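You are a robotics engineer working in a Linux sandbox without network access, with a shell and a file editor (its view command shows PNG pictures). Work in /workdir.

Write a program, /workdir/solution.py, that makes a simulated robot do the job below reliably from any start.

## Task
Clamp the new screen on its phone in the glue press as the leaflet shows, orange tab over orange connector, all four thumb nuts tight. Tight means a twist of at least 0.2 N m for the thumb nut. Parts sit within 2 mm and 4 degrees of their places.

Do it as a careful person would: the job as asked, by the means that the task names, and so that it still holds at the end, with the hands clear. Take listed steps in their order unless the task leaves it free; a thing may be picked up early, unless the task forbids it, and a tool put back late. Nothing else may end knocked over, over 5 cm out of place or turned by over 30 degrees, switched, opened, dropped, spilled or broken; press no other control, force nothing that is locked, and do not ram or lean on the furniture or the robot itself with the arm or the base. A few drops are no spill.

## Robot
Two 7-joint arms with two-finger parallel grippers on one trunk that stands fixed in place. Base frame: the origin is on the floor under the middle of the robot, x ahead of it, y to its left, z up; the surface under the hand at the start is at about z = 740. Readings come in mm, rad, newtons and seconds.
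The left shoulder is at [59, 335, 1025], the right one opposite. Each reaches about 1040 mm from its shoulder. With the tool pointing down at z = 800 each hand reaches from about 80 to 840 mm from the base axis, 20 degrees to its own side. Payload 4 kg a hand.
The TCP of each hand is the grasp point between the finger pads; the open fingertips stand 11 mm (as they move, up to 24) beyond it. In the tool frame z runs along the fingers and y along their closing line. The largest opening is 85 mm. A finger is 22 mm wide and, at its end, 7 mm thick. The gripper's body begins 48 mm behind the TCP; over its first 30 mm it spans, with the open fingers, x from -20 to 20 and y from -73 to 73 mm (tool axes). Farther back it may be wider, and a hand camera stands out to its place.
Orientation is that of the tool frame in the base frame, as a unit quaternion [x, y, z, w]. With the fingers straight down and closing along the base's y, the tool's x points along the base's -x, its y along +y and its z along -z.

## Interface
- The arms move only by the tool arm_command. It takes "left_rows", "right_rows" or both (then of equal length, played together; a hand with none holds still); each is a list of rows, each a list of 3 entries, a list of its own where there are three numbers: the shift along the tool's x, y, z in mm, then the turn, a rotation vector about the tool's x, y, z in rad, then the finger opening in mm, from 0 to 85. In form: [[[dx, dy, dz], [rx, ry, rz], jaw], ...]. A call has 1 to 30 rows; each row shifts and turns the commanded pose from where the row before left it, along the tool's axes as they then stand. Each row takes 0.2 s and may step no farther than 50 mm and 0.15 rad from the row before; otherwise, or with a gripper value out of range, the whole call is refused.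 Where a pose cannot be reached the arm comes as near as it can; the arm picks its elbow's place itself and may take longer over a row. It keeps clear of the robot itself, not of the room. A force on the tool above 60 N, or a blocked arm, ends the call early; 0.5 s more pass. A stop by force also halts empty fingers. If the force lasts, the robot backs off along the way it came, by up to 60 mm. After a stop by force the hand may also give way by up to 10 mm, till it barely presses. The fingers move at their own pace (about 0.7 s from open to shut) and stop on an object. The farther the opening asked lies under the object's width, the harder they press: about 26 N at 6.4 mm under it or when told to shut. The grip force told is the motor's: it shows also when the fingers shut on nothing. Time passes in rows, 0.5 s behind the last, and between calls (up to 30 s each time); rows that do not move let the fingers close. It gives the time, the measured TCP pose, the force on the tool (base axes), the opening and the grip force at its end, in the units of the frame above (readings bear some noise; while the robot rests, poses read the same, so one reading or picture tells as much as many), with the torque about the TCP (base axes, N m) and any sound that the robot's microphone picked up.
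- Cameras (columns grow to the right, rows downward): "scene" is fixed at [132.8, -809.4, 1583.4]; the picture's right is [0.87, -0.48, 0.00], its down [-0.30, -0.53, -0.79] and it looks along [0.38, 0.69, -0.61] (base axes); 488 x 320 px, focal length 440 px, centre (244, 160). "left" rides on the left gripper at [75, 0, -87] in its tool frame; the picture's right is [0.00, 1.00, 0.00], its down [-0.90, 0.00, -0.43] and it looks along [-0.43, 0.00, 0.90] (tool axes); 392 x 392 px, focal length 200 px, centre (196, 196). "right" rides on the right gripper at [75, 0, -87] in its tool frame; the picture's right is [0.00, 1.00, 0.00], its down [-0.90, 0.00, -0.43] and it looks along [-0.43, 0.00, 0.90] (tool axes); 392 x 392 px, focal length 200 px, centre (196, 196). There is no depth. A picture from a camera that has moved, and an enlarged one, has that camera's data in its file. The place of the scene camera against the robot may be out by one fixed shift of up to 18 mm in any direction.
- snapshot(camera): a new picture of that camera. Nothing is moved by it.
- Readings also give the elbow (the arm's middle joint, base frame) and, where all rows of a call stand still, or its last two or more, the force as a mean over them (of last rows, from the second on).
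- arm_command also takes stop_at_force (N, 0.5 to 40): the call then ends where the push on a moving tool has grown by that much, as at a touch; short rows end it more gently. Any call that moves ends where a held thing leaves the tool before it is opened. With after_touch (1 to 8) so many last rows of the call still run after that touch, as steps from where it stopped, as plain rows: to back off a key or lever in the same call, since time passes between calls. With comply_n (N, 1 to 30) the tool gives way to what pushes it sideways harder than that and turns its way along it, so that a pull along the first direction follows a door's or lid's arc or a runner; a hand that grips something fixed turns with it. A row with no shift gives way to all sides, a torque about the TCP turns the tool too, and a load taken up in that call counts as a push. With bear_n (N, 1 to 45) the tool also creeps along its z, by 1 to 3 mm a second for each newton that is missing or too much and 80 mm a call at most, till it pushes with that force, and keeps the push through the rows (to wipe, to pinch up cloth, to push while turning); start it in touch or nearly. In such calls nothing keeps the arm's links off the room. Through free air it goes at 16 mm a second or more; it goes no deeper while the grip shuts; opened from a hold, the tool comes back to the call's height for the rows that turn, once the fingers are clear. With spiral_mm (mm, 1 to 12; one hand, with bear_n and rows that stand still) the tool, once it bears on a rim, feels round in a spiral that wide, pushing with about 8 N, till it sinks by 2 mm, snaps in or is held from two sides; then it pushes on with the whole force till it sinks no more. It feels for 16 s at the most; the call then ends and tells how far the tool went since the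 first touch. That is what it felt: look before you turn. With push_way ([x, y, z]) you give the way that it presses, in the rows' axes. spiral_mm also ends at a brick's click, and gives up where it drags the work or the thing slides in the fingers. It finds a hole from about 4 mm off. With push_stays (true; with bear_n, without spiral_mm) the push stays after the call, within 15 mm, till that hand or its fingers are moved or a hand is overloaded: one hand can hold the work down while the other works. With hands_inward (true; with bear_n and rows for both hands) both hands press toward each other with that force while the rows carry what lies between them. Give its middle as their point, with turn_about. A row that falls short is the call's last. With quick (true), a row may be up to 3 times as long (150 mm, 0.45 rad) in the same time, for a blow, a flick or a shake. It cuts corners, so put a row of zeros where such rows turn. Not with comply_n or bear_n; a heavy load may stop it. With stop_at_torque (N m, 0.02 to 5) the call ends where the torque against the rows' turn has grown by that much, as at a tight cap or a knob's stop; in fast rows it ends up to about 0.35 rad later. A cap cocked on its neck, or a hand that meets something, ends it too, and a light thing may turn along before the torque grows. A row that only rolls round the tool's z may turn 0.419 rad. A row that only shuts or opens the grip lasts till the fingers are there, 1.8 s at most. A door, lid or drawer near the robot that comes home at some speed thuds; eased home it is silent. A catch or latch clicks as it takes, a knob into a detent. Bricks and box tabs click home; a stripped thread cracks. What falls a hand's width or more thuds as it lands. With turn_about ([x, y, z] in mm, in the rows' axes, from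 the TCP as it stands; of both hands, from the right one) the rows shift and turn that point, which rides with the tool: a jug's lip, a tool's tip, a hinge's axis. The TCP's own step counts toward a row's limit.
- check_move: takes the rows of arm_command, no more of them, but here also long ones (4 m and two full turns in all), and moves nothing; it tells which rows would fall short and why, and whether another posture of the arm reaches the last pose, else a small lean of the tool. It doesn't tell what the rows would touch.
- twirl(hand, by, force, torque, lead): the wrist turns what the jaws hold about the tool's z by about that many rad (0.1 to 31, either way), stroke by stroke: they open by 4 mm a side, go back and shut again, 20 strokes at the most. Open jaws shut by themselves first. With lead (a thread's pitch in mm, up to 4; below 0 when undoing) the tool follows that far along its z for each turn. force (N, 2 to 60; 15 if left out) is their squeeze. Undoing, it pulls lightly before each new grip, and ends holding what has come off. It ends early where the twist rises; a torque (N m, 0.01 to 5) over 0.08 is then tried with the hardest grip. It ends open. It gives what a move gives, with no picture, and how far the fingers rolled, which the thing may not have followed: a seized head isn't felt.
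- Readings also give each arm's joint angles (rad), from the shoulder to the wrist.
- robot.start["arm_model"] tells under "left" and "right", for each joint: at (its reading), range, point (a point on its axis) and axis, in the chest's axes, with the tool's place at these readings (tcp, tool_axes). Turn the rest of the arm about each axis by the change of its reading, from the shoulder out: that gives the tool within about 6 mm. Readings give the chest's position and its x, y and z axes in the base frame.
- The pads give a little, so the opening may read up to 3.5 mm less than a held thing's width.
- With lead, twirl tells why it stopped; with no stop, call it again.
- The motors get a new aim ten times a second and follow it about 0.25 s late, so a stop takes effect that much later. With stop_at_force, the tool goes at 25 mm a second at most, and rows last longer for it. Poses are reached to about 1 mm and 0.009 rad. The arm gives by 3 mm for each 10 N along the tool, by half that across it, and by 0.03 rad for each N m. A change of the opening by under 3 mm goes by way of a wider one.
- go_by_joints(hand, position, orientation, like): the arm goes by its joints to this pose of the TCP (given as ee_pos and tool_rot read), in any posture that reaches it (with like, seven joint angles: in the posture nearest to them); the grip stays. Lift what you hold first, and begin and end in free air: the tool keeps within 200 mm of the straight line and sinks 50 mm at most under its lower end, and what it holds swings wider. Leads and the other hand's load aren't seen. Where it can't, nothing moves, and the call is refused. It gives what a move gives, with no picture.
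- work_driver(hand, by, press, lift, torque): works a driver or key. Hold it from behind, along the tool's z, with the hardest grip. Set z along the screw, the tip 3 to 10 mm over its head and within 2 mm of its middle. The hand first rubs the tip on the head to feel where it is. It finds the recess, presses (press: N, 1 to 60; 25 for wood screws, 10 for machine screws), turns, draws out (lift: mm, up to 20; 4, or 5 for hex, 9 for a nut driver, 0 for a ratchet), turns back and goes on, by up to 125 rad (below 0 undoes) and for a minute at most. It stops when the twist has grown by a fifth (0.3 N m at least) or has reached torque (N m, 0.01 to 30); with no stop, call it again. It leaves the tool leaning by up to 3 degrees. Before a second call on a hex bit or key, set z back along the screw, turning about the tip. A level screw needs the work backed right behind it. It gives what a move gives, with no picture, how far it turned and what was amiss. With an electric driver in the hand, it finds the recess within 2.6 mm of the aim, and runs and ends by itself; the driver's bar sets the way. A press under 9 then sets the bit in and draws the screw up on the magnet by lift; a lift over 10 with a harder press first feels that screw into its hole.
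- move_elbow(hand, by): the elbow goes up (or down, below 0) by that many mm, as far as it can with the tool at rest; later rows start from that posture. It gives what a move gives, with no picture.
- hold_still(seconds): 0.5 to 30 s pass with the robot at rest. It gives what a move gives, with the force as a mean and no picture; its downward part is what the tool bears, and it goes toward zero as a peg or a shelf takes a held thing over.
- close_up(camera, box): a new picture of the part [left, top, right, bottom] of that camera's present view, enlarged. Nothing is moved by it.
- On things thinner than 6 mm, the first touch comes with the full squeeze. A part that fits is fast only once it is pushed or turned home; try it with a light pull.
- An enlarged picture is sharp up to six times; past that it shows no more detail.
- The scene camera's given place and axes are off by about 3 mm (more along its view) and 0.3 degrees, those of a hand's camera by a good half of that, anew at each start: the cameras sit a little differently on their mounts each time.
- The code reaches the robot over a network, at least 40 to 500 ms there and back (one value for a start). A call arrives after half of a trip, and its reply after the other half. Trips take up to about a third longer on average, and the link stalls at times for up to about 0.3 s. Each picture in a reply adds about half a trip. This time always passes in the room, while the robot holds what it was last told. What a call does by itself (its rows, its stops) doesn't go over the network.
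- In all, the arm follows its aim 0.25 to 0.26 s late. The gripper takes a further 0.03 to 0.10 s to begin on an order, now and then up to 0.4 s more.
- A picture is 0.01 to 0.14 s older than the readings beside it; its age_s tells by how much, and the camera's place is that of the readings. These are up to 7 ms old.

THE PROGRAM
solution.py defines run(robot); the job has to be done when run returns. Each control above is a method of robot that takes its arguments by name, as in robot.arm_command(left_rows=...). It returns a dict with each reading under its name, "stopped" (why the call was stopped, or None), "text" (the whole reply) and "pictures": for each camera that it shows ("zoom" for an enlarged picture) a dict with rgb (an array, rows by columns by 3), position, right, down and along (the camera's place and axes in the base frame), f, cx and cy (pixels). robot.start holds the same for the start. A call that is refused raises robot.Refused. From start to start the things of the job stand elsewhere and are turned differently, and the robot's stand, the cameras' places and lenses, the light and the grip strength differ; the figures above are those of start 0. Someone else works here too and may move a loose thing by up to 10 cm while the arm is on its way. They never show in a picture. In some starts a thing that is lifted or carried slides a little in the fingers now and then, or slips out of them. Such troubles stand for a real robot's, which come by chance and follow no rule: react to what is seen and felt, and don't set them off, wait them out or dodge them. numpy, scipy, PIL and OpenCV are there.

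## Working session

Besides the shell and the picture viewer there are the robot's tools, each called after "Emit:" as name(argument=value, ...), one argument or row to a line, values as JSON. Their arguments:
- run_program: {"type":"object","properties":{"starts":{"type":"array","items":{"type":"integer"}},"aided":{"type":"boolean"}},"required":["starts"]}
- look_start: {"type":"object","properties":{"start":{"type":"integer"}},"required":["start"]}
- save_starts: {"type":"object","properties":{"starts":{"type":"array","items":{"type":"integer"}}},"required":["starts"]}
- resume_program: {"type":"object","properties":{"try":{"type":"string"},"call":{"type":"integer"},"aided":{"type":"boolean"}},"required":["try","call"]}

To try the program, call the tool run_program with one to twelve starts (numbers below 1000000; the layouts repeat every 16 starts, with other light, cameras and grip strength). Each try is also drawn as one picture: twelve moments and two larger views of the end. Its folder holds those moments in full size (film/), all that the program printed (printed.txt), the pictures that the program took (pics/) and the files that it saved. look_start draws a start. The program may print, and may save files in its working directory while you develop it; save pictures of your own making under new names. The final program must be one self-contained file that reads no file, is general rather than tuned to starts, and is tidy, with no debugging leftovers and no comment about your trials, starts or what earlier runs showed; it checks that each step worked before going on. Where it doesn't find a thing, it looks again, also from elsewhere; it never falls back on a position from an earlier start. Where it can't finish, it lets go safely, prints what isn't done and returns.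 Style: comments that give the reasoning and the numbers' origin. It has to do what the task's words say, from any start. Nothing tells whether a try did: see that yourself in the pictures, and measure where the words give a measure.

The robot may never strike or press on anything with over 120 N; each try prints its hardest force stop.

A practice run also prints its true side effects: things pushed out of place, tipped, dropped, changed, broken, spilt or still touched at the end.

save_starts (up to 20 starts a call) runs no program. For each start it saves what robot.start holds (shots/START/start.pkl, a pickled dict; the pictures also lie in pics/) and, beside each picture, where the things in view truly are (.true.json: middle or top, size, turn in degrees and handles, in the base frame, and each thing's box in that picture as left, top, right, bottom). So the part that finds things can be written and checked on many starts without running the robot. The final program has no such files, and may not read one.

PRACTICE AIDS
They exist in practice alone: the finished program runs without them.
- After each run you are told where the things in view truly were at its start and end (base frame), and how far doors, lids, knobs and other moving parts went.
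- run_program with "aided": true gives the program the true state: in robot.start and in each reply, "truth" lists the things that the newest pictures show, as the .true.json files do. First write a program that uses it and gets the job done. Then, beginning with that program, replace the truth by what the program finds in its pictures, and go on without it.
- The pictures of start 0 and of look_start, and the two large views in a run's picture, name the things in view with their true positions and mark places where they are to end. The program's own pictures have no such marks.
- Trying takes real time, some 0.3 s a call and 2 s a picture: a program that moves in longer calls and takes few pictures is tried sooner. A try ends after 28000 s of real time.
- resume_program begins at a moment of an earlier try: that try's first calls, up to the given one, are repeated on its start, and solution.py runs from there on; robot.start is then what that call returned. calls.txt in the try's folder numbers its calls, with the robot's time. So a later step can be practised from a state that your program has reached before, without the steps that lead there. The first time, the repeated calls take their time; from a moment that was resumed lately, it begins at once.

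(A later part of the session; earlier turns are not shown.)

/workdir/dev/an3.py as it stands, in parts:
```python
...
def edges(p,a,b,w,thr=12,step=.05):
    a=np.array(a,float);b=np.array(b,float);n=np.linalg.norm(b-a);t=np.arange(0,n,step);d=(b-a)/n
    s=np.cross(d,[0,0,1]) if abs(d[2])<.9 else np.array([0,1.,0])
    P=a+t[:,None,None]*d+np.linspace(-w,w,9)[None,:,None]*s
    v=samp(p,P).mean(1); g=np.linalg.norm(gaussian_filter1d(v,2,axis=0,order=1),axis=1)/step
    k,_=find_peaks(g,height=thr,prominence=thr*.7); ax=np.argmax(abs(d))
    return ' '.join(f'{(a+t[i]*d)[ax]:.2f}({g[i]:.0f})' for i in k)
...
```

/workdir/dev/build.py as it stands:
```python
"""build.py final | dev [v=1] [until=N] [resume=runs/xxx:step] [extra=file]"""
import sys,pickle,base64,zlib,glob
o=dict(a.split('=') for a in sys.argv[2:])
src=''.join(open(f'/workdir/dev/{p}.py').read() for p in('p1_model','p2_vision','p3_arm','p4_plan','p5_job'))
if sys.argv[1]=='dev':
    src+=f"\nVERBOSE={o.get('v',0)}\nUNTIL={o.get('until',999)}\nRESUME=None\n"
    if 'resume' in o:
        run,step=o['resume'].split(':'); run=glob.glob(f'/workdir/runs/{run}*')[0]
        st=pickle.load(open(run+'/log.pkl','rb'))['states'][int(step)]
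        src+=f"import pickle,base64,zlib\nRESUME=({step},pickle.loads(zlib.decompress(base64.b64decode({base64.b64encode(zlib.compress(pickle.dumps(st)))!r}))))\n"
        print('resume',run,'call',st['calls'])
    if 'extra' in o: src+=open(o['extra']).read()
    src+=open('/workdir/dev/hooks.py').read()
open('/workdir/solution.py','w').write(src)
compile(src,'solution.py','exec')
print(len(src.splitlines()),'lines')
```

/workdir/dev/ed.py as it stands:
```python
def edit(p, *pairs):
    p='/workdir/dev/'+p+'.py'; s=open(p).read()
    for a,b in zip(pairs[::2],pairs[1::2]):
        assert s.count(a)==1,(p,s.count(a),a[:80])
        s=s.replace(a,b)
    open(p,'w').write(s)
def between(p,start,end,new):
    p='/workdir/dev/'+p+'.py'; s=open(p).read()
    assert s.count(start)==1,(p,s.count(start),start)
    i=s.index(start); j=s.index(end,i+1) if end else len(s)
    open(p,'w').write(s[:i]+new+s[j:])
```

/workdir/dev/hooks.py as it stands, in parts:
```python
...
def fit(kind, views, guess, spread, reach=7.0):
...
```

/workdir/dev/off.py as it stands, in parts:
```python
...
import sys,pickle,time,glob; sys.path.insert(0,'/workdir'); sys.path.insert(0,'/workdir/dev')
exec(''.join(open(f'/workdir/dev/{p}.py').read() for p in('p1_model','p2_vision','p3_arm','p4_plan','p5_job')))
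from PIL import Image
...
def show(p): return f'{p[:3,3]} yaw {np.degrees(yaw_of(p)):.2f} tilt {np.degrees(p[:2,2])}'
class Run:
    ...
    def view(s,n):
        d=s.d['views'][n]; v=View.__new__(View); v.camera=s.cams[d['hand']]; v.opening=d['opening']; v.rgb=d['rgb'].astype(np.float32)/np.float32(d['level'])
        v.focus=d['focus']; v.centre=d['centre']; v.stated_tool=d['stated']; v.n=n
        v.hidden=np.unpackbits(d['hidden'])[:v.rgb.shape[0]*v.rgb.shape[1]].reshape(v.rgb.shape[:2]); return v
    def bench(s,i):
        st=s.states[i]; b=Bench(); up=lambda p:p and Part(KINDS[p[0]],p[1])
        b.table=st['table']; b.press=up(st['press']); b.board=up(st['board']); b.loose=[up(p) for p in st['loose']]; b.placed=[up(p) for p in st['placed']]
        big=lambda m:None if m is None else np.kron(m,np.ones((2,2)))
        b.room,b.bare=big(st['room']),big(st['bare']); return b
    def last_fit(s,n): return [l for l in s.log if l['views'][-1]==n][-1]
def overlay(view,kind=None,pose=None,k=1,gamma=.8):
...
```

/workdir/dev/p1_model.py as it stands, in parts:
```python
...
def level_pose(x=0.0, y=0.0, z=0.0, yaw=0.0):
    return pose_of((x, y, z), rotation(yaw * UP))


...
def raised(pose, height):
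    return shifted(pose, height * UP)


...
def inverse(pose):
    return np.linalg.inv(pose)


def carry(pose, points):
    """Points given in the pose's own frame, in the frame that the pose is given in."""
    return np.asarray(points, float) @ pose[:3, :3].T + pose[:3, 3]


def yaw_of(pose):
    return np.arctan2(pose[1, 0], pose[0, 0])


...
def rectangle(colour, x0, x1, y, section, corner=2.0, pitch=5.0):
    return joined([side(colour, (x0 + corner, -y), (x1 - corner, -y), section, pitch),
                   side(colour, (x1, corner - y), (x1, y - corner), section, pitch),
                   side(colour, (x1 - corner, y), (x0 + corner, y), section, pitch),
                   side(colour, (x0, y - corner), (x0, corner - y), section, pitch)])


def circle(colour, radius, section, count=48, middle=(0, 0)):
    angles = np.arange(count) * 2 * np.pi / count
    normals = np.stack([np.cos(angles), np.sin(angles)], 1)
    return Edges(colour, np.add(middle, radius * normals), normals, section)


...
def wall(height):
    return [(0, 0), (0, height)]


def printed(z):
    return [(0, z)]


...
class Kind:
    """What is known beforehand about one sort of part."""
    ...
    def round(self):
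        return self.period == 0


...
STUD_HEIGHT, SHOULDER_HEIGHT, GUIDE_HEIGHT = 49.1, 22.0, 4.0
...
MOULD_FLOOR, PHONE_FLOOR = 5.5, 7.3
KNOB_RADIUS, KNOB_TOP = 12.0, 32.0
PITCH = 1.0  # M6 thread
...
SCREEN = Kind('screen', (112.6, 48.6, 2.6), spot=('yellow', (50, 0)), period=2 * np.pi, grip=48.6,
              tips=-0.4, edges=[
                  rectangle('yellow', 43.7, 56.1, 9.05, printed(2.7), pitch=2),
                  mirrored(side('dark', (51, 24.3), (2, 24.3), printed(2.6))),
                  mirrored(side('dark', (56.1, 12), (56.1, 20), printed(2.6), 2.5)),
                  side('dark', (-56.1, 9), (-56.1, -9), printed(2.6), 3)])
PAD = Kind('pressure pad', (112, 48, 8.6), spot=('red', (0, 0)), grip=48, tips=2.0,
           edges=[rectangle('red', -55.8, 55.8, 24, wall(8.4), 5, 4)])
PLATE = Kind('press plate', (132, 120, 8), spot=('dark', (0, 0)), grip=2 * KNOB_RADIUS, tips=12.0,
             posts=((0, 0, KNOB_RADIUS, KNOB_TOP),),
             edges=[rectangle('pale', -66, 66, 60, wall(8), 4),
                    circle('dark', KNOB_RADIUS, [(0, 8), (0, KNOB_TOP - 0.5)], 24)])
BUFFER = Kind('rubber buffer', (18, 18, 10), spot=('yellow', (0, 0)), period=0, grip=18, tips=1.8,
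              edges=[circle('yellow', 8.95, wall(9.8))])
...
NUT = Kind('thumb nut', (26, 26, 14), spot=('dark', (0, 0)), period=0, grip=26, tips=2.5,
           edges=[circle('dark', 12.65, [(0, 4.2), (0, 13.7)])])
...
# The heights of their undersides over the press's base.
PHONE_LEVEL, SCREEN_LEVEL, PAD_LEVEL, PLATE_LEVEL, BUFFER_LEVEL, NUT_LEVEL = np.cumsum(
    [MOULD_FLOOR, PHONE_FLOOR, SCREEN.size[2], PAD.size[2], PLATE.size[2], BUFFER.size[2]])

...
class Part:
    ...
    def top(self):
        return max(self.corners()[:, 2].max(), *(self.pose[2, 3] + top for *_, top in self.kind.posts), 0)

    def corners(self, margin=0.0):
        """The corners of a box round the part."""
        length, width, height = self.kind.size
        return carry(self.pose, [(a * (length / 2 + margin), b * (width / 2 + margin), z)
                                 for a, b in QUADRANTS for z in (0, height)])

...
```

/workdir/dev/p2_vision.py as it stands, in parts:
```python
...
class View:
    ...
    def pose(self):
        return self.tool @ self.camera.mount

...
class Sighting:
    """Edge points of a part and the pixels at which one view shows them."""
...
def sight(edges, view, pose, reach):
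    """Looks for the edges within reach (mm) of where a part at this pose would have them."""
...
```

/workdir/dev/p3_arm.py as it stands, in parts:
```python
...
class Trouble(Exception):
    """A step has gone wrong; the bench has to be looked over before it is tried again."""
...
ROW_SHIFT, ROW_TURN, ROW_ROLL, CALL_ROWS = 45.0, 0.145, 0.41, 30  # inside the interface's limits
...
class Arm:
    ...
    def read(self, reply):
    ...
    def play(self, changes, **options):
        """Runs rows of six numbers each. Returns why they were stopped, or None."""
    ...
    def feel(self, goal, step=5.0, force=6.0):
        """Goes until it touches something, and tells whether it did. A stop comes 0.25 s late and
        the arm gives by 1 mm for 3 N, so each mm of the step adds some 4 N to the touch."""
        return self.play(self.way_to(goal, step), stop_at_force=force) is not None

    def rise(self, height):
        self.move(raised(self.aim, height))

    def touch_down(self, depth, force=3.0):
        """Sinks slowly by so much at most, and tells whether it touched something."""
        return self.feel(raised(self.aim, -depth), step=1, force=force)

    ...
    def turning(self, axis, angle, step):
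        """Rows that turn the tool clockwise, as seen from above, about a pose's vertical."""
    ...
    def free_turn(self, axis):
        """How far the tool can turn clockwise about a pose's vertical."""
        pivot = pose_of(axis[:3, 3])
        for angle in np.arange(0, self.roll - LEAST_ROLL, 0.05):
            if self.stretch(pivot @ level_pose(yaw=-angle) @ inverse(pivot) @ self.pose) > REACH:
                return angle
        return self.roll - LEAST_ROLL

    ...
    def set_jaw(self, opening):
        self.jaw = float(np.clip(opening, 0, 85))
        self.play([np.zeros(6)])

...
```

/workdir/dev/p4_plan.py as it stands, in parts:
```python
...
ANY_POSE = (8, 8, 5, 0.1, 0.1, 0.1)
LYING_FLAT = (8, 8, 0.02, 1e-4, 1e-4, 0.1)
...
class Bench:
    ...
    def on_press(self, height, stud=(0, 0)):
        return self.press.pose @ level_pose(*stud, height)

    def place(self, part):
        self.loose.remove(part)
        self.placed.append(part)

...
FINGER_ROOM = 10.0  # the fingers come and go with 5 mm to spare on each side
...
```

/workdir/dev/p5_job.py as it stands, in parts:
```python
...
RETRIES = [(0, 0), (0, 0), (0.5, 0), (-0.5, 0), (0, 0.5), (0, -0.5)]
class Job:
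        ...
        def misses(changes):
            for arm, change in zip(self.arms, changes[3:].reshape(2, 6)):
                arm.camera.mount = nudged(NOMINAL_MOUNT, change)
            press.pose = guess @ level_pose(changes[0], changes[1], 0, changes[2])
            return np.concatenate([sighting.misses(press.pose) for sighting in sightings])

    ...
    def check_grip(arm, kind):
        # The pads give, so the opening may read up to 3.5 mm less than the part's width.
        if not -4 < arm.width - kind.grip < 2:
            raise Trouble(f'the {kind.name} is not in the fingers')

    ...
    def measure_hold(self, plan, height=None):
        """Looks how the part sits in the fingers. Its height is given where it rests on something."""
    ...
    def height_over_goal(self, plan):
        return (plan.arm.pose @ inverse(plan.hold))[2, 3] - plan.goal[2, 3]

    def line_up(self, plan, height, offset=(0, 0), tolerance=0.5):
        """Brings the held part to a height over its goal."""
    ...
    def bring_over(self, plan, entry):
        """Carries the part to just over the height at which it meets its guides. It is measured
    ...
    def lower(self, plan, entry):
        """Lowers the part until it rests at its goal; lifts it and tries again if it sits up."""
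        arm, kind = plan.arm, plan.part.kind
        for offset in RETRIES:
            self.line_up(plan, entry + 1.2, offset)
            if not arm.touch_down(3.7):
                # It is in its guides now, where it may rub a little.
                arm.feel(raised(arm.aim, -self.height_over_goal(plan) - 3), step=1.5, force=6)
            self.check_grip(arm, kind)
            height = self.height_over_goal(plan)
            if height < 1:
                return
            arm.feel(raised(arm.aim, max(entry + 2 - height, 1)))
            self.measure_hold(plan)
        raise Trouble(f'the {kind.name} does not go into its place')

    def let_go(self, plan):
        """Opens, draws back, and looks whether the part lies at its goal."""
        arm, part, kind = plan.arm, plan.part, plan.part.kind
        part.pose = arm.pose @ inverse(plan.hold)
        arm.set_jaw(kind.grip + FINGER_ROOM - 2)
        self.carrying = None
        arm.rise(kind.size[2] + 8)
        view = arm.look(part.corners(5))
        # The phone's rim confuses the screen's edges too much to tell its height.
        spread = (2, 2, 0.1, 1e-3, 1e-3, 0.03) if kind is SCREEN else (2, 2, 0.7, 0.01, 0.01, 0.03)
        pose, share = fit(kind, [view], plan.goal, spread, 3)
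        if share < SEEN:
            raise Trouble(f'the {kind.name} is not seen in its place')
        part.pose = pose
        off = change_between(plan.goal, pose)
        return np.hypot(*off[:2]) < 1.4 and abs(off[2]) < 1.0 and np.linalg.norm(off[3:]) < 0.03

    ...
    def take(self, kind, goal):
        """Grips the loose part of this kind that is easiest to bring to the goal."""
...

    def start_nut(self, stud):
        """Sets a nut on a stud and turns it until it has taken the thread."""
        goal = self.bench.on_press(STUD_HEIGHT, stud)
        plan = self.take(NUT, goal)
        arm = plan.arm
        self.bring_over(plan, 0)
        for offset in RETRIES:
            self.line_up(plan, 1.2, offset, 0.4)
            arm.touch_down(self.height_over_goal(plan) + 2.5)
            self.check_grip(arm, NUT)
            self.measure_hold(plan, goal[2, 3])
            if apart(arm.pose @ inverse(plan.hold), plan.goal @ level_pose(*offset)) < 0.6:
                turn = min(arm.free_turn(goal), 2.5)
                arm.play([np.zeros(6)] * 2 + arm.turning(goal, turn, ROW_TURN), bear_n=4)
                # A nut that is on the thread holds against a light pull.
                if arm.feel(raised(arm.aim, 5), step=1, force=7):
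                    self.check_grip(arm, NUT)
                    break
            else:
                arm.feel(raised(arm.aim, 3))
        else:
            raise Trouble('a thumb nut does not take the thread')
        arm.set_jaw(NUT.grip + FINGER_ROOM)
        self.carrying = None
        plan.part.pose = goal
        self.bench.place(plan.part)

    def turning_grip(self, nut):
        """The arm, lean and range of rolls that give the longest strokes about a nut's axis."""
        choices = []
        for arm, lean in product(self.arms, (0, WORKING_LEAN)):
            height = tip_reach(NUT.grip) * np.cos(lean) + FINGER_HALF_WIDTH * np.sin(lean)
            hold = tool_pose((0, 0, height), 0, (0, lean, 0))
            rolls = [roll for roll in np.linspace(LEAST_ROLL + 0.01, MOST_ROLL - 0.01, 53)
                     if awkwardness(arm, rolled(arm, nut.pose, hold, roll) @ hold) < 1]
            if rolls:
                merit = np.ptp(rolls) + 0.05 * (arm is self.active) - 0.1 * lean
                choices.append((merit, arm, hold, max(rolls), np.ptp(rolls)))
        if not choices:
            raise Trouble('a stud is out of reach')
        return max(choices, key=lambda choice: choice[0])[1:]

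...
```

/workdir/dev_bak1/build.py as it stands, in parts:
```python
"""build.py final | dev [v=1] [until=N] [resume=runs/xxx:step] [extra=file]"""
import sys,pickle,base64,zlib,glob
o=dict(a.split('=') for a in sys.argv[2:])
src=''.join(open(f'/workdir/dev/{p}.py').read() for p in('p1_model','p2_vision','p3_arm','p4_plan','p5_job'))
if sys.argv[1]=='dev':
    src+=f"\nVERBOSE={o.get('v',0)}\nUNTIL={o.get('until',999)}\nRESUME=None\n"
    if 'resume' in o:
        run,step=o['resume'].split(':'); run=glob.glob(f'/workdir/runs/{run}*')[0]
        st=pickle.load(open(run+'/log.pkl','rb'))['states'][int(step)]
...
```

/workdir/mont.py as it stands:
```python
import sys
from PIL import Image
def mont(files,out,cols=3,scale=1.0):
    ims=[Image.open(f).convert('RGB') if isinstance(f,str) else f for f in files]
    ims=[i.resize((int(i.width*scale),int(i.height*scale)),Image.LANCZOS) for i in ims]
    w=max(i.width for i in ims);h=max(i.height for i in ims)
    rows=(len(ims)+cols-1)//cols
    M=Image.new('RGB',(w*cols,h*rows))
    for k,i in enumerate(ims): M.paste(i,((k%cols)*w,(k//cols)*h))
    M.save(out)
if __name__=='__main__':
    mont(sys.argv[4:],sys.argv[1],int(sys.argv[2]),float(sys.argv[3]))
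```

```bash
cd /workdir; cat > dev/t9.py <<'E'
exec(open('/workdir/dev/off.py').read().split("if __name__")[0])
from scipy.optimize import least_squares
R=Run('012')
ns=(159,161)
V=[R.view(n) for n in ns]
def model(q):
    a,b,h=q
    return [rectangle('red',-a,a,b,wall(h),5,4)]
q=np.array([55.8,24,8.4])
P=[level_pose(*R.last_fit(n)['pose'][:2,3],739.71,yaw_of(R.last_fit(n)['pose'])) for n in ns]
for it in range(3):
    PAD.edges=model(q)
    P=[fit(PAD,[v],p,LYING_FLAT,2)[0] for v,p in zip(V,P)]
    S=[[sight(e,v,p,1.2) for e in PAD.edges] for v,p in zip(V,P)]
    def res(x):
        a,b,h=x[:3]; out=[]
        for i,(s,p) in enumerate(zip(S,P)):
            p=p@level_pose(*x[3+3*i:5+3*i],0,x[5+3*i]/100)
            pts=s[0].points*x[:3]/q
            out.append(Sighting(s[0].view,pts,s[0].pixels,s[0].normals,s[0].scale,0).misses(p))
        return np.concatenate(out+[(x[:3]-(55.8,24,8.4))*.3])
    o=least_squares(res,np.r_[q,np.zeros(6)],loss='cauchy',f_scale=.15); q=o.x[:3]
    print(q,np.median(abs(o.fun)))
PAD.edges=model(q)
for v,p in zip(V,P):
    a,s=fit(PAD,[v],p,LYING_FLAT,2); b,t=fit(PAD,[v],p,ANY_POSE,2); print(show(a),round(s,2),'|',show(b),round(t,2))
for n in (167,169,177):
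    l=R.last_fit(n); b,t=fit(PAD,[R.view(n)],l['guess'],l['spread'],3); print(n,show(b),round(t,2),'was',show(l['pose']))
E
python3 dev/t9.py
```

```text
[55.05 23.62  9.29] 0.06832020271529804
[55.06 23.63  9.28] 0.06773173943477463
[55.06 23.63  9.28] 0.06789345864105845
[548.9  128.91 739.71] yaw 170.80 tilt [-0.  0.] 1.0 | [548.95 128.95 740.04] yaw 170.81 tilt [-0.61 -0.28] 1.0
[549.48 128.68 739.7 ] yaw 170.81 tilt [ 0. -0.] 1.0 | [549.45 128.7  739.55] yaw 170.80 tilt [ 0.23 -0.41] 1.0
167 [674.98  99.51 815.49] yaw 89.88 tilt [ 0.1 -0.1] 1.0 was [675.   100.47 814.9 ] yaw 89.91 tilt [ 0.11 -0.32]
169 [674.06  99.59 771.14] yaw 89.39 tilt [ 0.13 -0.04] 1.0 was [674.1  100.56 770.51] yaw 89.39 tilt [ 0.12 -0.27]
177 [674.6   98.64 767.76] yaw 89.54 tilt [-0.03 -0.1 ] 1.0 was [674.65  99.64 766.92] yaw 89.53 tilt [-0.02 -0.3 ]
```

```bash
cd /workdir; cat > dev/t9.py <<'E'
exec(open('/workdir/dev/off.py').read().split("if __name__")[0])
R=Run('012')
ns=(159,161)
V=[R.view(n) for n in ns]
def rounded(h,r): return [(0,0)]+[(-r*(1-np.cos(t)),h-r*(1-np.sin(t))) for t in np.linspace(0,np.pi/2,5)]
for a,b,h,r in ((56,24,9,1),(56,24,9,2),(56,24,9,3),(55.8,23.8,9,1),(55.8,23.8,9,2),(55.5,23.7,9,.5),(55.5,23.8,9,1.5)):
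    PAD.edges=[rectangle('red',-a,a,b,rounded(h,r),5,4)]
    print(a,b,h,r)
    for n,v in zip(ns,V):
        p=level_pose(*R.last_fit(n)['pose'][:2,3],739.71,yaw_of(R.last_fit(n)['pose']))
        pa,s=fit(PAD,[v],p,LYING_FLAT,2); pb,t=fit(PAD,[v],p,ANY_POSE,2)
        sg=sight(PAD.edges[0],v,pa,1.2); m=sg.misses(pa); q=sg.points
        print('   ',pa[:3,3],pb[:3,3],[round(float(np.median(m[k])),2) if k.any() else None for k in (q[:,0]>53,q[:,0]<-53,q[:,1]>22,q[:,1]<-22)],carry(inverse(pa),v.pose[:3,3]))
mont([overlay(R.view(n),PAD,R.last_fit(n)['pose']) for n in (159,161,177)],'/workdir/pics/m1.png',3,1)
E
python3 dev/t9.py
```

```text
56 24 9 1
    [547.91 129.09 739.71] [547.86 129.11 738.17] [1.17, -0.01, 0.15, 0.18] [-76.11  -0.01 205.21]
    [548.61 128.85 739.7 ] [548.49 128.85 738.97] [0.57, 0.02, 0.12, 0.21] [-72.59   0.53 119.82]
56 24 9 2
    [547.94 129.08 739.71] [547.97 129.09 739.14] [0.73, 0.01, 0.03, 0.02] [-76.08  -0.1  205.21]
    [548.61 128.79 739.71] [548.64 128.81 739.86] [0.07, 0.03, -0.03, -0.04] [-72.58   0.52 119.81]
56 24 9 3
    [547.98 129.05 739.71] [548.07 129.06 740.1 ] [0.29, 0.05, -0.07, -0.12] [-76.04  -0.15 205.21]
    [548.55 128.76 739.72] [548.8  128.78 740.75] [-0.37, -0.03, -0.2, -0.31] [-72.63   0.5  119.81]
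55.8 23.8 9 1
    [548.13 129.04 739.71] [548.25 129.02 739.53] [0.81, 0.01, -0.04, -0.06] [-75.89  -0.12 205.21]
    [548.82 128.76 739.71] [548.85 128.77 739.78] [0.24, 0.05, -0.02, -0.04] [-72.36   0.5  119.81]
55.8 23.8 9 2
    [548.16 129.   739.71] [548.35 128.99 740.49] [0.37, 0.04, -0.12, -0.22] [-75.85  -0.18 205.21]
    [548.73 128.75 739.72] [549.   128.74 740.66] [-0.18, -0.05, -0.21, -0.26] [-72.45   0.59 119.81]
55.5 23.7 9 0.5
    [548.45 128.98 739.71] [548.57 128.98 739.94] [0.5, 0.02, -0.06, -0.12] [-75.57  -0.14 205.21]
    [549.09 128.72 739.71] [549.12 128.74 739.83] [0.04, 0.02, -0.02, -0.03] [-72.09   0.52 119.81]
55.5 23.8 9 1.5
    [548.46 128.97 739.71] [548.56 129.   740.33] [0.07, 0.04, -0.08, -0.14] [-75.56  -0.13 205.21]
    [549.05 128.71 739.72] [549.18 128.73 740.37] [-0.42, -0.03, -0.12, -0.17] [-72.13   0.48 119.81]
```

View /workdir/pics/m1.png

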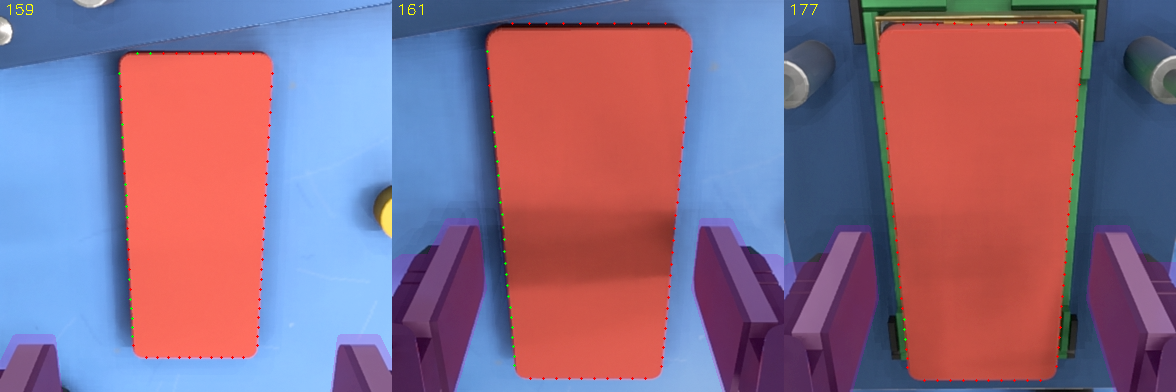

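```bash
cd /workdir; cp -r dev dev_bak2; python3 - <<'E'
import sys; sys.path.insert(0,'dev')
from ed import *
edit('p1_model',
"KNOB_RADIUS, KNOB_TOP = 12.0, 32.0","KNOB_TOP = 32.0",
'''def printed(z):''','''def rounded(height, radius, foot=0.0):
    """A wall whose upper edge is rounded."""
    arc = np.linspace(0, np.pi / 2, 5)
    return [(0, foot), *zip(radius * (np.cos(arc) - 1), height + radius * (np.sin(arc) - 1))]


def printed(z):''',
'''PAD = Kind('pressure pad', (112, 48, 8.6), spot=('red', (0, 0)), grip=48, tips=2.0,
           edges=[rectangle('red', -55.8, 55.8, 24, wall(8.4), 5, 4)])
PLATE = Kind('press plate', (132, 120, 8), spot=('dark', (0, 0)), grip=2 * KNOB_RADIUS, tips=12.0,
             posts=((0, 0, KNOB_RADIUS, KNOB_TOP),),
             edges=[rectangle('pale', -66, 66, 60, wall(8), 4),
                    circle('dark', KNOB_RADIUS, [(0, 8), (0, KNOB_TOP - 0.5)], 24)])''',
'''PAD = Kind('pressure pad', (112, 48, 9), spot=('red', (0, 0)), grip=48, tips=2.0,
           edges=[rectangle('red', -56, 56, 24, rounded(9, 2), 5, 4)])
PLATE = Kind('press plate', (132, 120, 8), spot=('dark', (0, 0)), grip=26, tips=12.0,
             posts=((0, 0, 13, KNOB_TOP),),
             edges=[rectangle('pale', -66, 66, 60, rounded(8, 2), 4),
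                    circle('dark', 12.7, [(0, 16), (0, 30.2)], 24)])''',
'''PHONE_LEVEL, SCREEN_LEVEL, PAD_LEVEL, PLATE_LEVEL, BUFFER_LEVEL, NUT_LEVEL = np.cumsum(
    [MOULD_FLOOR, PHONE_FLOOR, SCREEN.size[2], PAD.size[2], PLATE.size[2], BUFFER.size[2]])''',
'''PHONE_LEVEL, SCREEN_LEVEL, PAD_LEVEL, PLATE_LEVEL, BUFFER_LEVEL, NUT_LEVEL = np.cumsum(
    [MOULD_FLOOR, PHONE_FLOOR] + [kind.size[2] for kind in (SCREEN, PAD, PLATE, BUFFER)])''',
'''        return max(self.corners()[:, 2].max(), *(self.pose[2, 3] + top for *_, top in self.kind.posts), 0)''',
'''        posts = [self.pose[2, 3] + top for *_, top in self.kind.posts]
        return max([*self.corners()[:, 2], *posts])''')
edit('p5_job',
"            if height < 1:\n                return","            if height < 1.5:\n                return",
"np.hypot(*off[:2]) < 1.4 and abs(off[2]) < 1.0 and","np.hypot(*off[:2]) < 1.7 and abs(off[2]) < 1.5 and")
E
cat > dev/t9.py <<'E'
exec(open('/workdir/dev/off.py').read().split("if __name__")[0])
R=Run('012')
for n in (181,183,200,202):
    v=R.view(n); p=level_pose(*R.last_fit(n)['pose'][:2,3],739.71,yaw_of(R.last_fit(n)['pose']))
    a,s=fit(PLATE,[v],p,LYING_FLAT,2); b,t=fit(PLATE,[v],p,ANY_POSE,2); print(show(a),round(s,2),'|',show(b),round(t,2))
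for n in (207,209,215,222):
    l=R.last_fit(n); b,t=fit(PLATE,[R.view(n)],l['guess'],l['spread'],3); print(n,show(b),round(t,2),'was',show(l['pose']))
E
python3 dev/t9.py
```

```text
[ 682.34 -118.13  739.71] yaw 79.28 tilt [ 0. -0.] 0.99 | [ 682.33 -118.13  739.98] yaw 79.36 tilt [ 0.33 -0.25] 0.97
[ 682.73 -118.35  739.72] yaw 79.33 tilt [ 0. -0.] 0.93 | [ 682.72 -118.44  740.08] yaw 79.39 tilt [ 0.1  -0.35] 0.97
[ 682.54 -117.78  739.71] yaw 79.36 tilt [ 0. -0.] 0.98 | [ 682.54 -117.76  739.91] yaw 79.40 tilt [ 0.29 -0.27] 0.99
[ 682.41 -117.8   739.71] yaw 79.34 tilt [ 0. -0.] 0.95 | [ 682.41 -117.82  739.95] yaw 79.39 tilt [ 0.16 -0.33] 0.99
207 [673.6  101.63 815.8 ] yaw 89.91 tilt [0.39 0.03] 0.98 was [673.49 101.47 814.58] yaw 89.88 tilt [ 0.16 -0.21]
209 [674.12 100.4  805.12] yaw 89.82 tilt [0.49 0.1 ] 0.95 was [673.99 100.21 803.97] yaw 89.78 tilt [ 0.15 -0.23]
215 [675.15 101.3  803.61] yaw 89.82 tilt [ 0.31 -0.17] 0.95 was [675.02 101.12 802.54] yaw 89.81 tilt [ 0.14 -0.38]
222 [676.2  101.13 777.26] yaw 89.95 tilt [ 0.34 -0.09] 0.96 was [676.15 100.94 776.23] yaw 89.97 tilt [ 0.25 -0.56]
```

```bash
cd /workdir; python3 - <<'E'
import sys; sys.path.insert(0,'dev')
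from ed import *
edit('p1_model',"rounded(8, 2), 4)","rounded(8, 1.6), 4)")
between('p5_job',"    def start_nut(self, stud):","    def turning_grip",'''    def start_nut(self, stud):
        """Sets a nut on a stud and turns it until it has taken the thread."""
        goal = self.bench.on_press(STUD_HEIGHT, stud)
        plan = self.take(NUT, goal)
        arm = plan.arm
        self.bring_over(plan, 2)
        for offset in RETRIES:
            # The stud's tip centres the nut, so it is lined up while it is still clear of that.
            self.line_up(plan, 3.5, offset)
            arm.touch_down(self.height_over_goal(plan) + 3)
            self.check_grip(arm, NUT)
            turn = arm.turning(goal, min(arm.free_turn(goal), 2.5), ROW_TURN)
            arm.play([np.zeros(6)] * 2 + turn, bear_n=4, push_way=list(-arm.pose[2, :3]))
            if self.holds_fast(arm):
                break
            arm.rise(5 - self.height_over_goal(plan))
            self.measure_hold(plan)
        else:
            raise Trouble('a thumb nut does not take the thread')
        arm.set_jaw(NUT.grip + FINGER_ROOM)
        self.carrying = None
        plan.part.pose = goal
        self.bench.place(plan.part)

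    def holds_fast(self, arm):
        """A nut that is on the thread stays down under a light pull."""
        height = arm.pose[2, 3]
        arm.feel(raised(arm.aim, 5), step=1, force=7)
        self.check_grip(arm, NUT)
        return arm.pose[2, 3] < height + 1.8

''')
E
python3 dev/build.py dev v=1 resume=012:11
```

```text
resume /workdir/runs/012_start0 call 344
1706 lines
```

Emit:
resume_program(
  try="012_start0",
  call=344,
)

```text
start 0: the program ran to its end; ended at 1196 s after 320 calls; force stops 0; side effects: none; picture: runs/013_start0/film.png
truly, at the start (base frame, mm): phone mould middle [782.0, 179.0, 748.0], turned -89.0 degrees; open phone middle [640.0, 315.0, 757.0], turned -90.0 degrees; replacement screen middle [550.0, 316.0, 754.0], turned -90.0 degrees; pressure pad middle [549.0, 129.0, 744.0], turned 171.0 degrees; press plate middle [683.0, -119.0, 756.0], turned -100.0 degrees; rubber buffer middle [592.0, -8.0, 745.0], turned -31.0 degrees; rubber buffer middle [546.0, 4.0, 745.0], turned 49.0 degrees; rubber buffer middle [646.0, -223.0, 745.0], turned 11.0 degrees; rubber buffer middle [541.0, 57.0, 745.0], turned 112.0 degrees; thumb nut middle [477.0, 202.0, 747.0], turned 96.0 degrees; thumb nut middle [641.0, 201.0, 747.0], turned -168.0 degrees; thumb nut middle [487.0, -241.0, 747.0], turned 176.0 degrees; thumb nut middle [671.0, -5.0, 747.0], turned -110.0 degrees; screen parts board middle [640.0, 315.0, 746.0], turned -90.0 degrees
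truly, at the end (base frame, mm): phone mould middle [675.0, 100.0, 757.0], turned -90.0 degrees; open phone middle [675.0, 100.0, 762.0], turned -90.0 degrees; replacement screen middle [675.0, 100.0, 766.0], turned -90.0 degrees; pressure pad middle [675.0, 99.0, 772.0], turned 89.0 degrees; press plate middle [676.0, 101.0, 793.0], turned -90.0 degrees; rubber buffer middle [592.0, -8.0, 745.0], turned -31.0 degrees; rubber buffer middle [546.0, 4.0, 745.0], turned 49.0 degrees; rubber buffer middle [628.0, 57.0, 790.0], turned 27.0 degrees; rubber buffer middle [723.0, 144.0, 790.0], turned 52.0 degrees; thumb nut middle [722.0, 144.0, 802.0], turned -177.0 degrees; thumb nut middle [628.0, 144.0, 802.0], turned 53.0 degrees; thumb nut middle [628.0, 56.0, 802.0], turned -54.0 degrees; thumb nut middle [722.0, 56.0, 802.0], turned 101.0 degrees; screen parts board middle [640.0, 315.0, 746.0], turned -90.0 degrees; loan phone middle [728.0, -425.0, 814.0], turned -90.0 degrees
35.7 g0.1 F[ 0.2  0.2 -0.6] T[-0.01 -0.01  0.  ] el[ 376.  185. 1263.] q7 -0.754  
    #651 t1172.1 arm_co l n1 {'stop_at_force': 3} p[628.7  56.1 818.4] w35.7 g0.0 F[0.4 1.2 0.3] T[ 0.    0.   -0.04] el[ 374.  186. 1263.] q7 -0.754  
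    #652 t1173.0 arm_co l n1 {'stop_at_force': 3} p[628.7  56.1 818.6] w35.7 g0.0 F[0.  0.3 0.3] T[ 0.01 -0.02  0.04] el[ 374.  186. 1263.] q7 -0.754  
    #653 t1174.6 arm_co l n1 {} p[628.8  56.  818.6] w24.4 g25.4 F[0.1 0.1 0.1] T[-0.05 -0.06 -0.02] el[ 374.  186. 1263.] q7 -0.75  
    #654 t1175.8 arm_co l n26 {'stop_at_torque': 0.3} p[629.   56.  818.6] w23.8 g25.0 F[ 0.1 -1.   0.8] T[ 0.08 -0.03 -0.24] el[ 376.  189. 1264.] q7 -0.698 stopped in row 3 (left hand): the torque grew by the amount asked; the commanded pose is now the measured one 
    #655 t1177.0 arm_co l n1 {} p[629.   56.1 818.6] w36.1 g0.0 F[ 0.2 -1.3 -0.5] T[ 0.02 -0.01 -0.03] el[ 376.  189. 1264.] q7 -0.7  
turned 0.06065430152067952
== 26 tighten call 655 t 1177 real 1001 cpu 15
    #656 t1178.3 arm_co l n2 {} p[628.7  56.4 869.7] w36.1 g0.0 F[ 0.5  0.2 -1.1] T[-0.01  0.02 -0.02] el[ 366.  195. 1282.] q7 -0.698  
    #657 t1179.6 arm_co l n3 {} p[721.2 144.4 869.5] w36.1 g0.0 F[-0.1  0.2 -0.4] T[ 0.04 -0.03  0.01] el[ 420.  232. 1218.] q7 -0.735  
    #658 t1182.7 arm_co l n11 {'stop_at_force': 6.0} p[721.3 144.  818.4] w36.1 g0.0 F[-0.1  0.5  0. ] T[-0.01  0.   -0.02] el[ 425.  228. 1206.] q7 -0.742  
    #659 t1184.4 arm_co l n1 {} p[721.6 143.8 818.9] w24.9 g25.2 F[-1.5 -2.2 -0.1] T[-0.04  0.    0.05] el[ 428.  227. 1202.] q7 -0.744  
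    #660 t1189.1 arm_co l n26 {'stop_at_torque': 0.3} p[722.  143.7 818.7] w24.3 g24.0 F[-0.8  0.1  0. ] T[-0.12  0.   -0.17] el[ 431.  245. 1199.] q7 0.042 stopped in row 16 (left hand): the torque grew by the amount asked; the commanded pose is now the measured one 
    #661 t1190.4 arm_co l n1 {} p[722.  143.7 818.6] w36.0 g0.0 F[0.2 0.  0.5] T[-0.05  0.   -0.02] el[ 431.  245. 1199.] q7 0.038  
turned 0.8347093048158416
    #662 t1191.4 arm_co l n1 {} p[722.  143.7 818.6] w44.1 g0.1 F[-0.5 -0.1 -0.9] T[ 0.   -0.01  0.02] el[ 431.  245. 1199.] q7 0.038  
    #663 t1192.5 arm_co l n2 {} p[722.2 143.7 868. ] w44.1 g0.1 F[-0.1  0.1 -1.3] T[0.   0.   0.02] el[ 424.  245. 1216.] q7 0.044  
    #664 t1196.0 arm_co l n10 {} p[ 388.2  369.3 1000.5] w44.1 g0.1 F[ 0.7  0.3 -0.6] T[0.01 0.01 0.03] el[ 103.  340. 1442.] q7 0.07  
The screen is clamped on its phone, with all four thumb nuts tight.
END call 664 t 1196 real 1017
```

```bash
cd /workdir; grep -E "^==|turned|TROUBLE|stop_at_torque|bear_n|force': 7" runs/013_start0/printed.txt | sed -E "s/arm_co //; s/ el\[[^]]*\]//; s/stopped in row/ROW/; s/\((left|right) hand\): the .*//; s/ +/ /g; s/'push_way.*\]\}/}/; s/\{'stop_at_torque': /T/" | cut -c1-130
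```

```text
== 11 nut onto a stud call 344 t 0 real 304 cpu 1
 #360 t536.7 l n20 {'bear_n': 4, } p[721.9 143.6 826.7] w24.0 g22.1 F[-2.2 0.1 3.6] T[0.01 0.08 0.01] q7 1.634 
 #361 t538.6 l n6 {'stop_at_force': 7} p[721.8 143.6 826.7] w24.0 g22.0 F[ 2.1 0.2 -3.4] T[0. 0.08 0.03] q7 1.634 
== 12 nut onto a stud call 362 t 540 real 347 cpu 4
 #378 t569.2 l n20 {'bear_n': 4, } p[721.9 56. 826.2] w24.1 g25.0 F[ 0.9 -1.8 2.8] T[-0.01 0.08 0.01] q7 1.735 
 #379 t571.0 l n6 {'stop_at_force': 7} p[721.9 56. 826.2] w24.1 g25.4 F[ 3.1 -2.1 -1.4] T[-0.05 -0.02 0.02] q7 1.737 
== 13 nut onto a stud call 380 t 572 real 384 cpu 7
 #397 t603.2 l n20 {'bear_n': 4, } p[629.8 146.8 827.1] w23.9 g23.2 F[-2.5 0. 3.9] T[ 0. -0.05 0.02] q7 1.569 
 #398 t605.1 l n6 {'stop_at_force': 7} p[629.9 146.9 827.1] w23.9 g22.7 F[-2.7 -0.6 -4.8] T[-0.06 -0.12 -0.05] q7 1.571 
== 14 nut onto a stud call 399 t 607 real 418 cpu 9
 #419 t640.0 r n20 {'bear_n': 4, } p[628.3 55. 824.7] w23.7 g22.1 F[-3. -2.4 3.2] T[ 0.02 -0.03 0.01] q7 -1.705 
 #420 t641.9 r n6 {'stop_at_force': 7} p[628.3 55. 824.8] w23.7 g22.0 F[-1.6 -2.2 -1.6] T[-0.01 -0.02 -0.01] q7 -1.709 
== 15 tighten call 421 t 643 real 453 cpu 11
 #431 t667.4 l n13 T0.12} p[721.9 56. 824.2] w25.6 g9.7 F[1.4 0. 0. ] T[ 0. -0.01 0.04] q7 2.466 
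 #437 t682.9 l n13 T0.12} p[722.4 55.8 823.6] w24.0 g4.4 F[2.3 0.2 0. ] T[ 0.04 -0.05 0.02] q7 2.457 
 #442 t697.6 l n13 T0.12} p[721.7 55.9 822. ] w26.1 g9.7 F[ 2.9 -0.8 -0.8] T[-0.01 -0.02 -0.02] q7 2.461 
 #446 t711.3 l n13 T0.12} p[722.2 55.8 822.2] w23.6 g4.4 F[3.4 0.9 0. ] T[ 0.03 -0.08 0.02] q7 2.499 
 #452 t727.8 l n13 T0.12} p[721.4 55.5 820.7] w26.1 g9.8 F[-0.3 0.3 -1.6] T[-0.01 0. -0.01] q7 2.463 
 #457 t743.6 l n13 T0.12} p[722. 55.9 819.7] w24.6 g5.7 F[ 3.2 -0.4 -0.3] T[ 0.03 -0.05 0. ] q7 2.443 
 #462 t756.6 l n13 T0.12} p[721.2 56.5 819.7] w24.1 g5.4 F[-0.2 0.9 -0.5] T[0. 0.04 0.04] q7 0.29 ROW 8 
turned 34.00505079845886
== 16 tighten call 463 t 758 real 553 cpu 11
 #472 t777.2 l n13 T0.12} p[627.9 143.9 824.3] w25.4 g9.4 F[-2.1 -3.7 0.1] T[0.02 0.04 0.02] q7 1.958 
 #477 t790.2 l n13 T0.12} p[627.7 143.9 823.1] w23.9 g5.0 F[-2.7 -2.3 -0.7] T[-0.04 0.08 0.02] q7 2.056 
 #481 t802.5 l n13 T0.12} p[627.5 144. 822. ] w25.9 g9.9 F[-2.8 -2.1 -0.5] T[ 0.04 0. -0.01] q7 2.058 
 #486 t815.6 l n13 T0.12} p[628. 144. 821.9] w23.8 g4.0 F[-2.7 -3.4 0. ] T[-0.03 0.03 0.02] q7 2.044 
 #490 t828.0 l n13 T0.12} p[627.6 143.8 820.8] w26.0 g9.4 F[-2.5 -4.6 0.1] T[-0.04 0.04 0.03] q7 1.986 
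 #497 t842.8 l n13 T0.12} p[628.4 144.1 820.4] w24.0 g4.4 F[-1.4 -2.9 0.1] T[-0.02 -0.02 0.02] q7 2.005 
 #501 t853.9 l n13 T0.12} p[628.3 143.6 819.7] w24.5 g7.1 F[-0.8 -1.1 0.1] T[-0.02 0.03 0.05] q7 0.363 ROW 9 
turned 34.204340566601246
== 17 tighten call 502 t 855 real 683 cpu 12
 #513 t875.9 l n13 T0.12} p[628. 55.9 824.2] w24.1 g4.3 F[-1.5 -2.2 0.1] T[0. 0.04 0.01] q7 2.15 
 #519 t890.3 l n13 T0.12} p[628.1 55.9 822.6] w25.8 g10.3 F[-2.3 -2.7 0. ] T[-0.02 0.03 -0.01] q7 2.157 
 #529 t908.1 l n13 T0.12} p[628.5 55.9 822.5] w23.9 g4.5 F[ 0.5 -0.1 -0.3] T[-0.03 -0.01 0.01] q7 2.136 
 #536 t923.3 l n13 T0.12} p[627.5 55.8 821.4] w26.1 g9.8 F[-2.3 -3.2 -0.3] T[-0.08 0.04 0.05] q7 2.058 
 #541 t937.2 l n13 T0.12} p[628.1 56. 821.2] w24.0 g4.1 F[-1.9 -3.6 -0.9] T[-0.06 0.09 0.01] q7 2.072 
 #546 t950.6 l n13 T0.12} p[627.9 55.8 819.8] w26.2 g9.9 F[-1.8 -4.5 -0.3] T[-0.01 0.05 0.04] q7 2.11 
 #550 t962.2 l n13 T0.12} p[627.7 56.7 819.6] w24.9 g7.0 F[-1. -0.2 0.9] T[-0.01 -0.04 0. ] q7 0.497 ROW 9 
turned 34.329400647097344
== 18 tighten call 551 t 963 real 788 cpu 12
 #562 t985.5 l n13 T0.12} p[722.2 144. 823.7] w25.9 g10.0 F[ 3.6 -1.4 0.1] T[ 0.05 -0.04 0.04] q7 2.285 
 #567 t1000.2 l n13 T0.12} p[721.9 143.9 823.2] w24.1 g4.2 F[ 2.3 -0.7 -0.9] T[-0.04 -0.04 -0.01] q7 2.286 
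 #572 t1014.9 l n13 T0.12} p[721.4 143.7 822.1] w25.7 g10.2 F[-1.1 -3.7 0.2] T[0. 0.03 0. ] q7 2.299 
 #576 t1028.3 l n13 T0.12} p[721.5 143.9 822.1] w23.9 g4.5 F[ 2.4 -1.3 0.4] T[ 0.03 -0.06 0.02] q7 2.288 
 #582 t1044.5 l n13 T0.12} p[721.5 143.7 820.6] w26.1 g9.6 F[ 0.9 -0.3 -2.5] T[-0.04 0.01 0. ] q7 2.295 
 #586 t1058.6 l n13 T0.12} p[721.4 143.7 820.3] w23.8 g4.2 F[-0.1 -1.8 -0.2] T[ 0.03 0.01 -0.05] q7 2.3 
 #591 t1071.2 l n13 T0.12} p[721.6 144.2 820. ] w24.0 g5.9 F[-0.5 0.1 0.4] T[-0.01 0.01 -0.02] q7 0.311 ROW 8 
turned 34.075608406241805
== 19 tighten call 592 t 1072 real 899 cpu 13
 #600 t1086.6 l n26 T0.3} p[721.5 55.9 819. ] w24.0 g22.7 F[-0.2 -0.2 -0.1] T[ 0. 0. -0.22] q7 -0.276 ROW 9 
turned 0.4877806914101823
== 20 tighten call 601 t 1088 real 915 cpu 13
 #609 t1103.3 l n26 T0.3} p[628.5 143.9 818.9] w24.2 g21.8 F[-1. 0.5 0.1] T[ 0. 0.01 -0.03] q7 -0.138 ROW 14 
turned 0.7204751115450665
== 21 tighten call 610 t 1104 real 933 cpu 14
 #622 t1123.6 l n26 T0.3} p[628.6 55.5 818.6] w23.9 g21.7 F[-1. -1. 0.9] T[-0.12 0.01 -0.07] q7 -0.012 ROW 16 
turned 0.8552116335611775
== 22 tighten call 623 t 1125 real 954 cpu 14
 #629 t1138.8 l n26 T0.3} p[721.9 143.7 818.7] w24.2 g21.4 F[-0.1 0. 0.3] T[ 0.04 -0.02 -0.14] q7 -0.108 ROW 13 
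turned 0.6913349941254778
== 23 tighten call 630 t 1140 real 969 cpu 14
 #637 t1152.4 l n26 T0.3} p[722.3 55.8 818.2] w24.0 g21.7 F[0.3 0.3 0.9] T[-0.02 -0.01 -0.1 ] q7 -0.195 ROW 11 
turned 0.5748766637460303
== 24 tighten call 638 t 1154 real 980 cpu 14
 #645 t1164.2 l n26 T0.3} p[629.3 144.2 818.9] w25.0 g25.5 F[ 0.1 -0.4 1.4] T[-0.05 -0.03 0.08] q7 -0.726 ROW 2 
turned 0.02282014322999304
== 25 tighten call 646 t 1165 real 988 cpu 15
 #654 t1175.8 l n26 T0.3} p[629. 56. 818.6] w23.8 g25.0 F[ 0.1 -1. 0.8] T[ 0.08 -0.03 -0.24] q7 -0.698 ROW 3 
turned 0.06065430152067952
== 26 tighten call 655 t 1177 real 1001 cpu 15
 #660 t1189.1 l n26 T0.3} p[722. 143.7 818.7] w24.3 g24.0 F[-0.8 0.1 0. ] T[-0.12 0. -0.17] q7 0.042 ROW 16 
turned 0.8347093048158416
```

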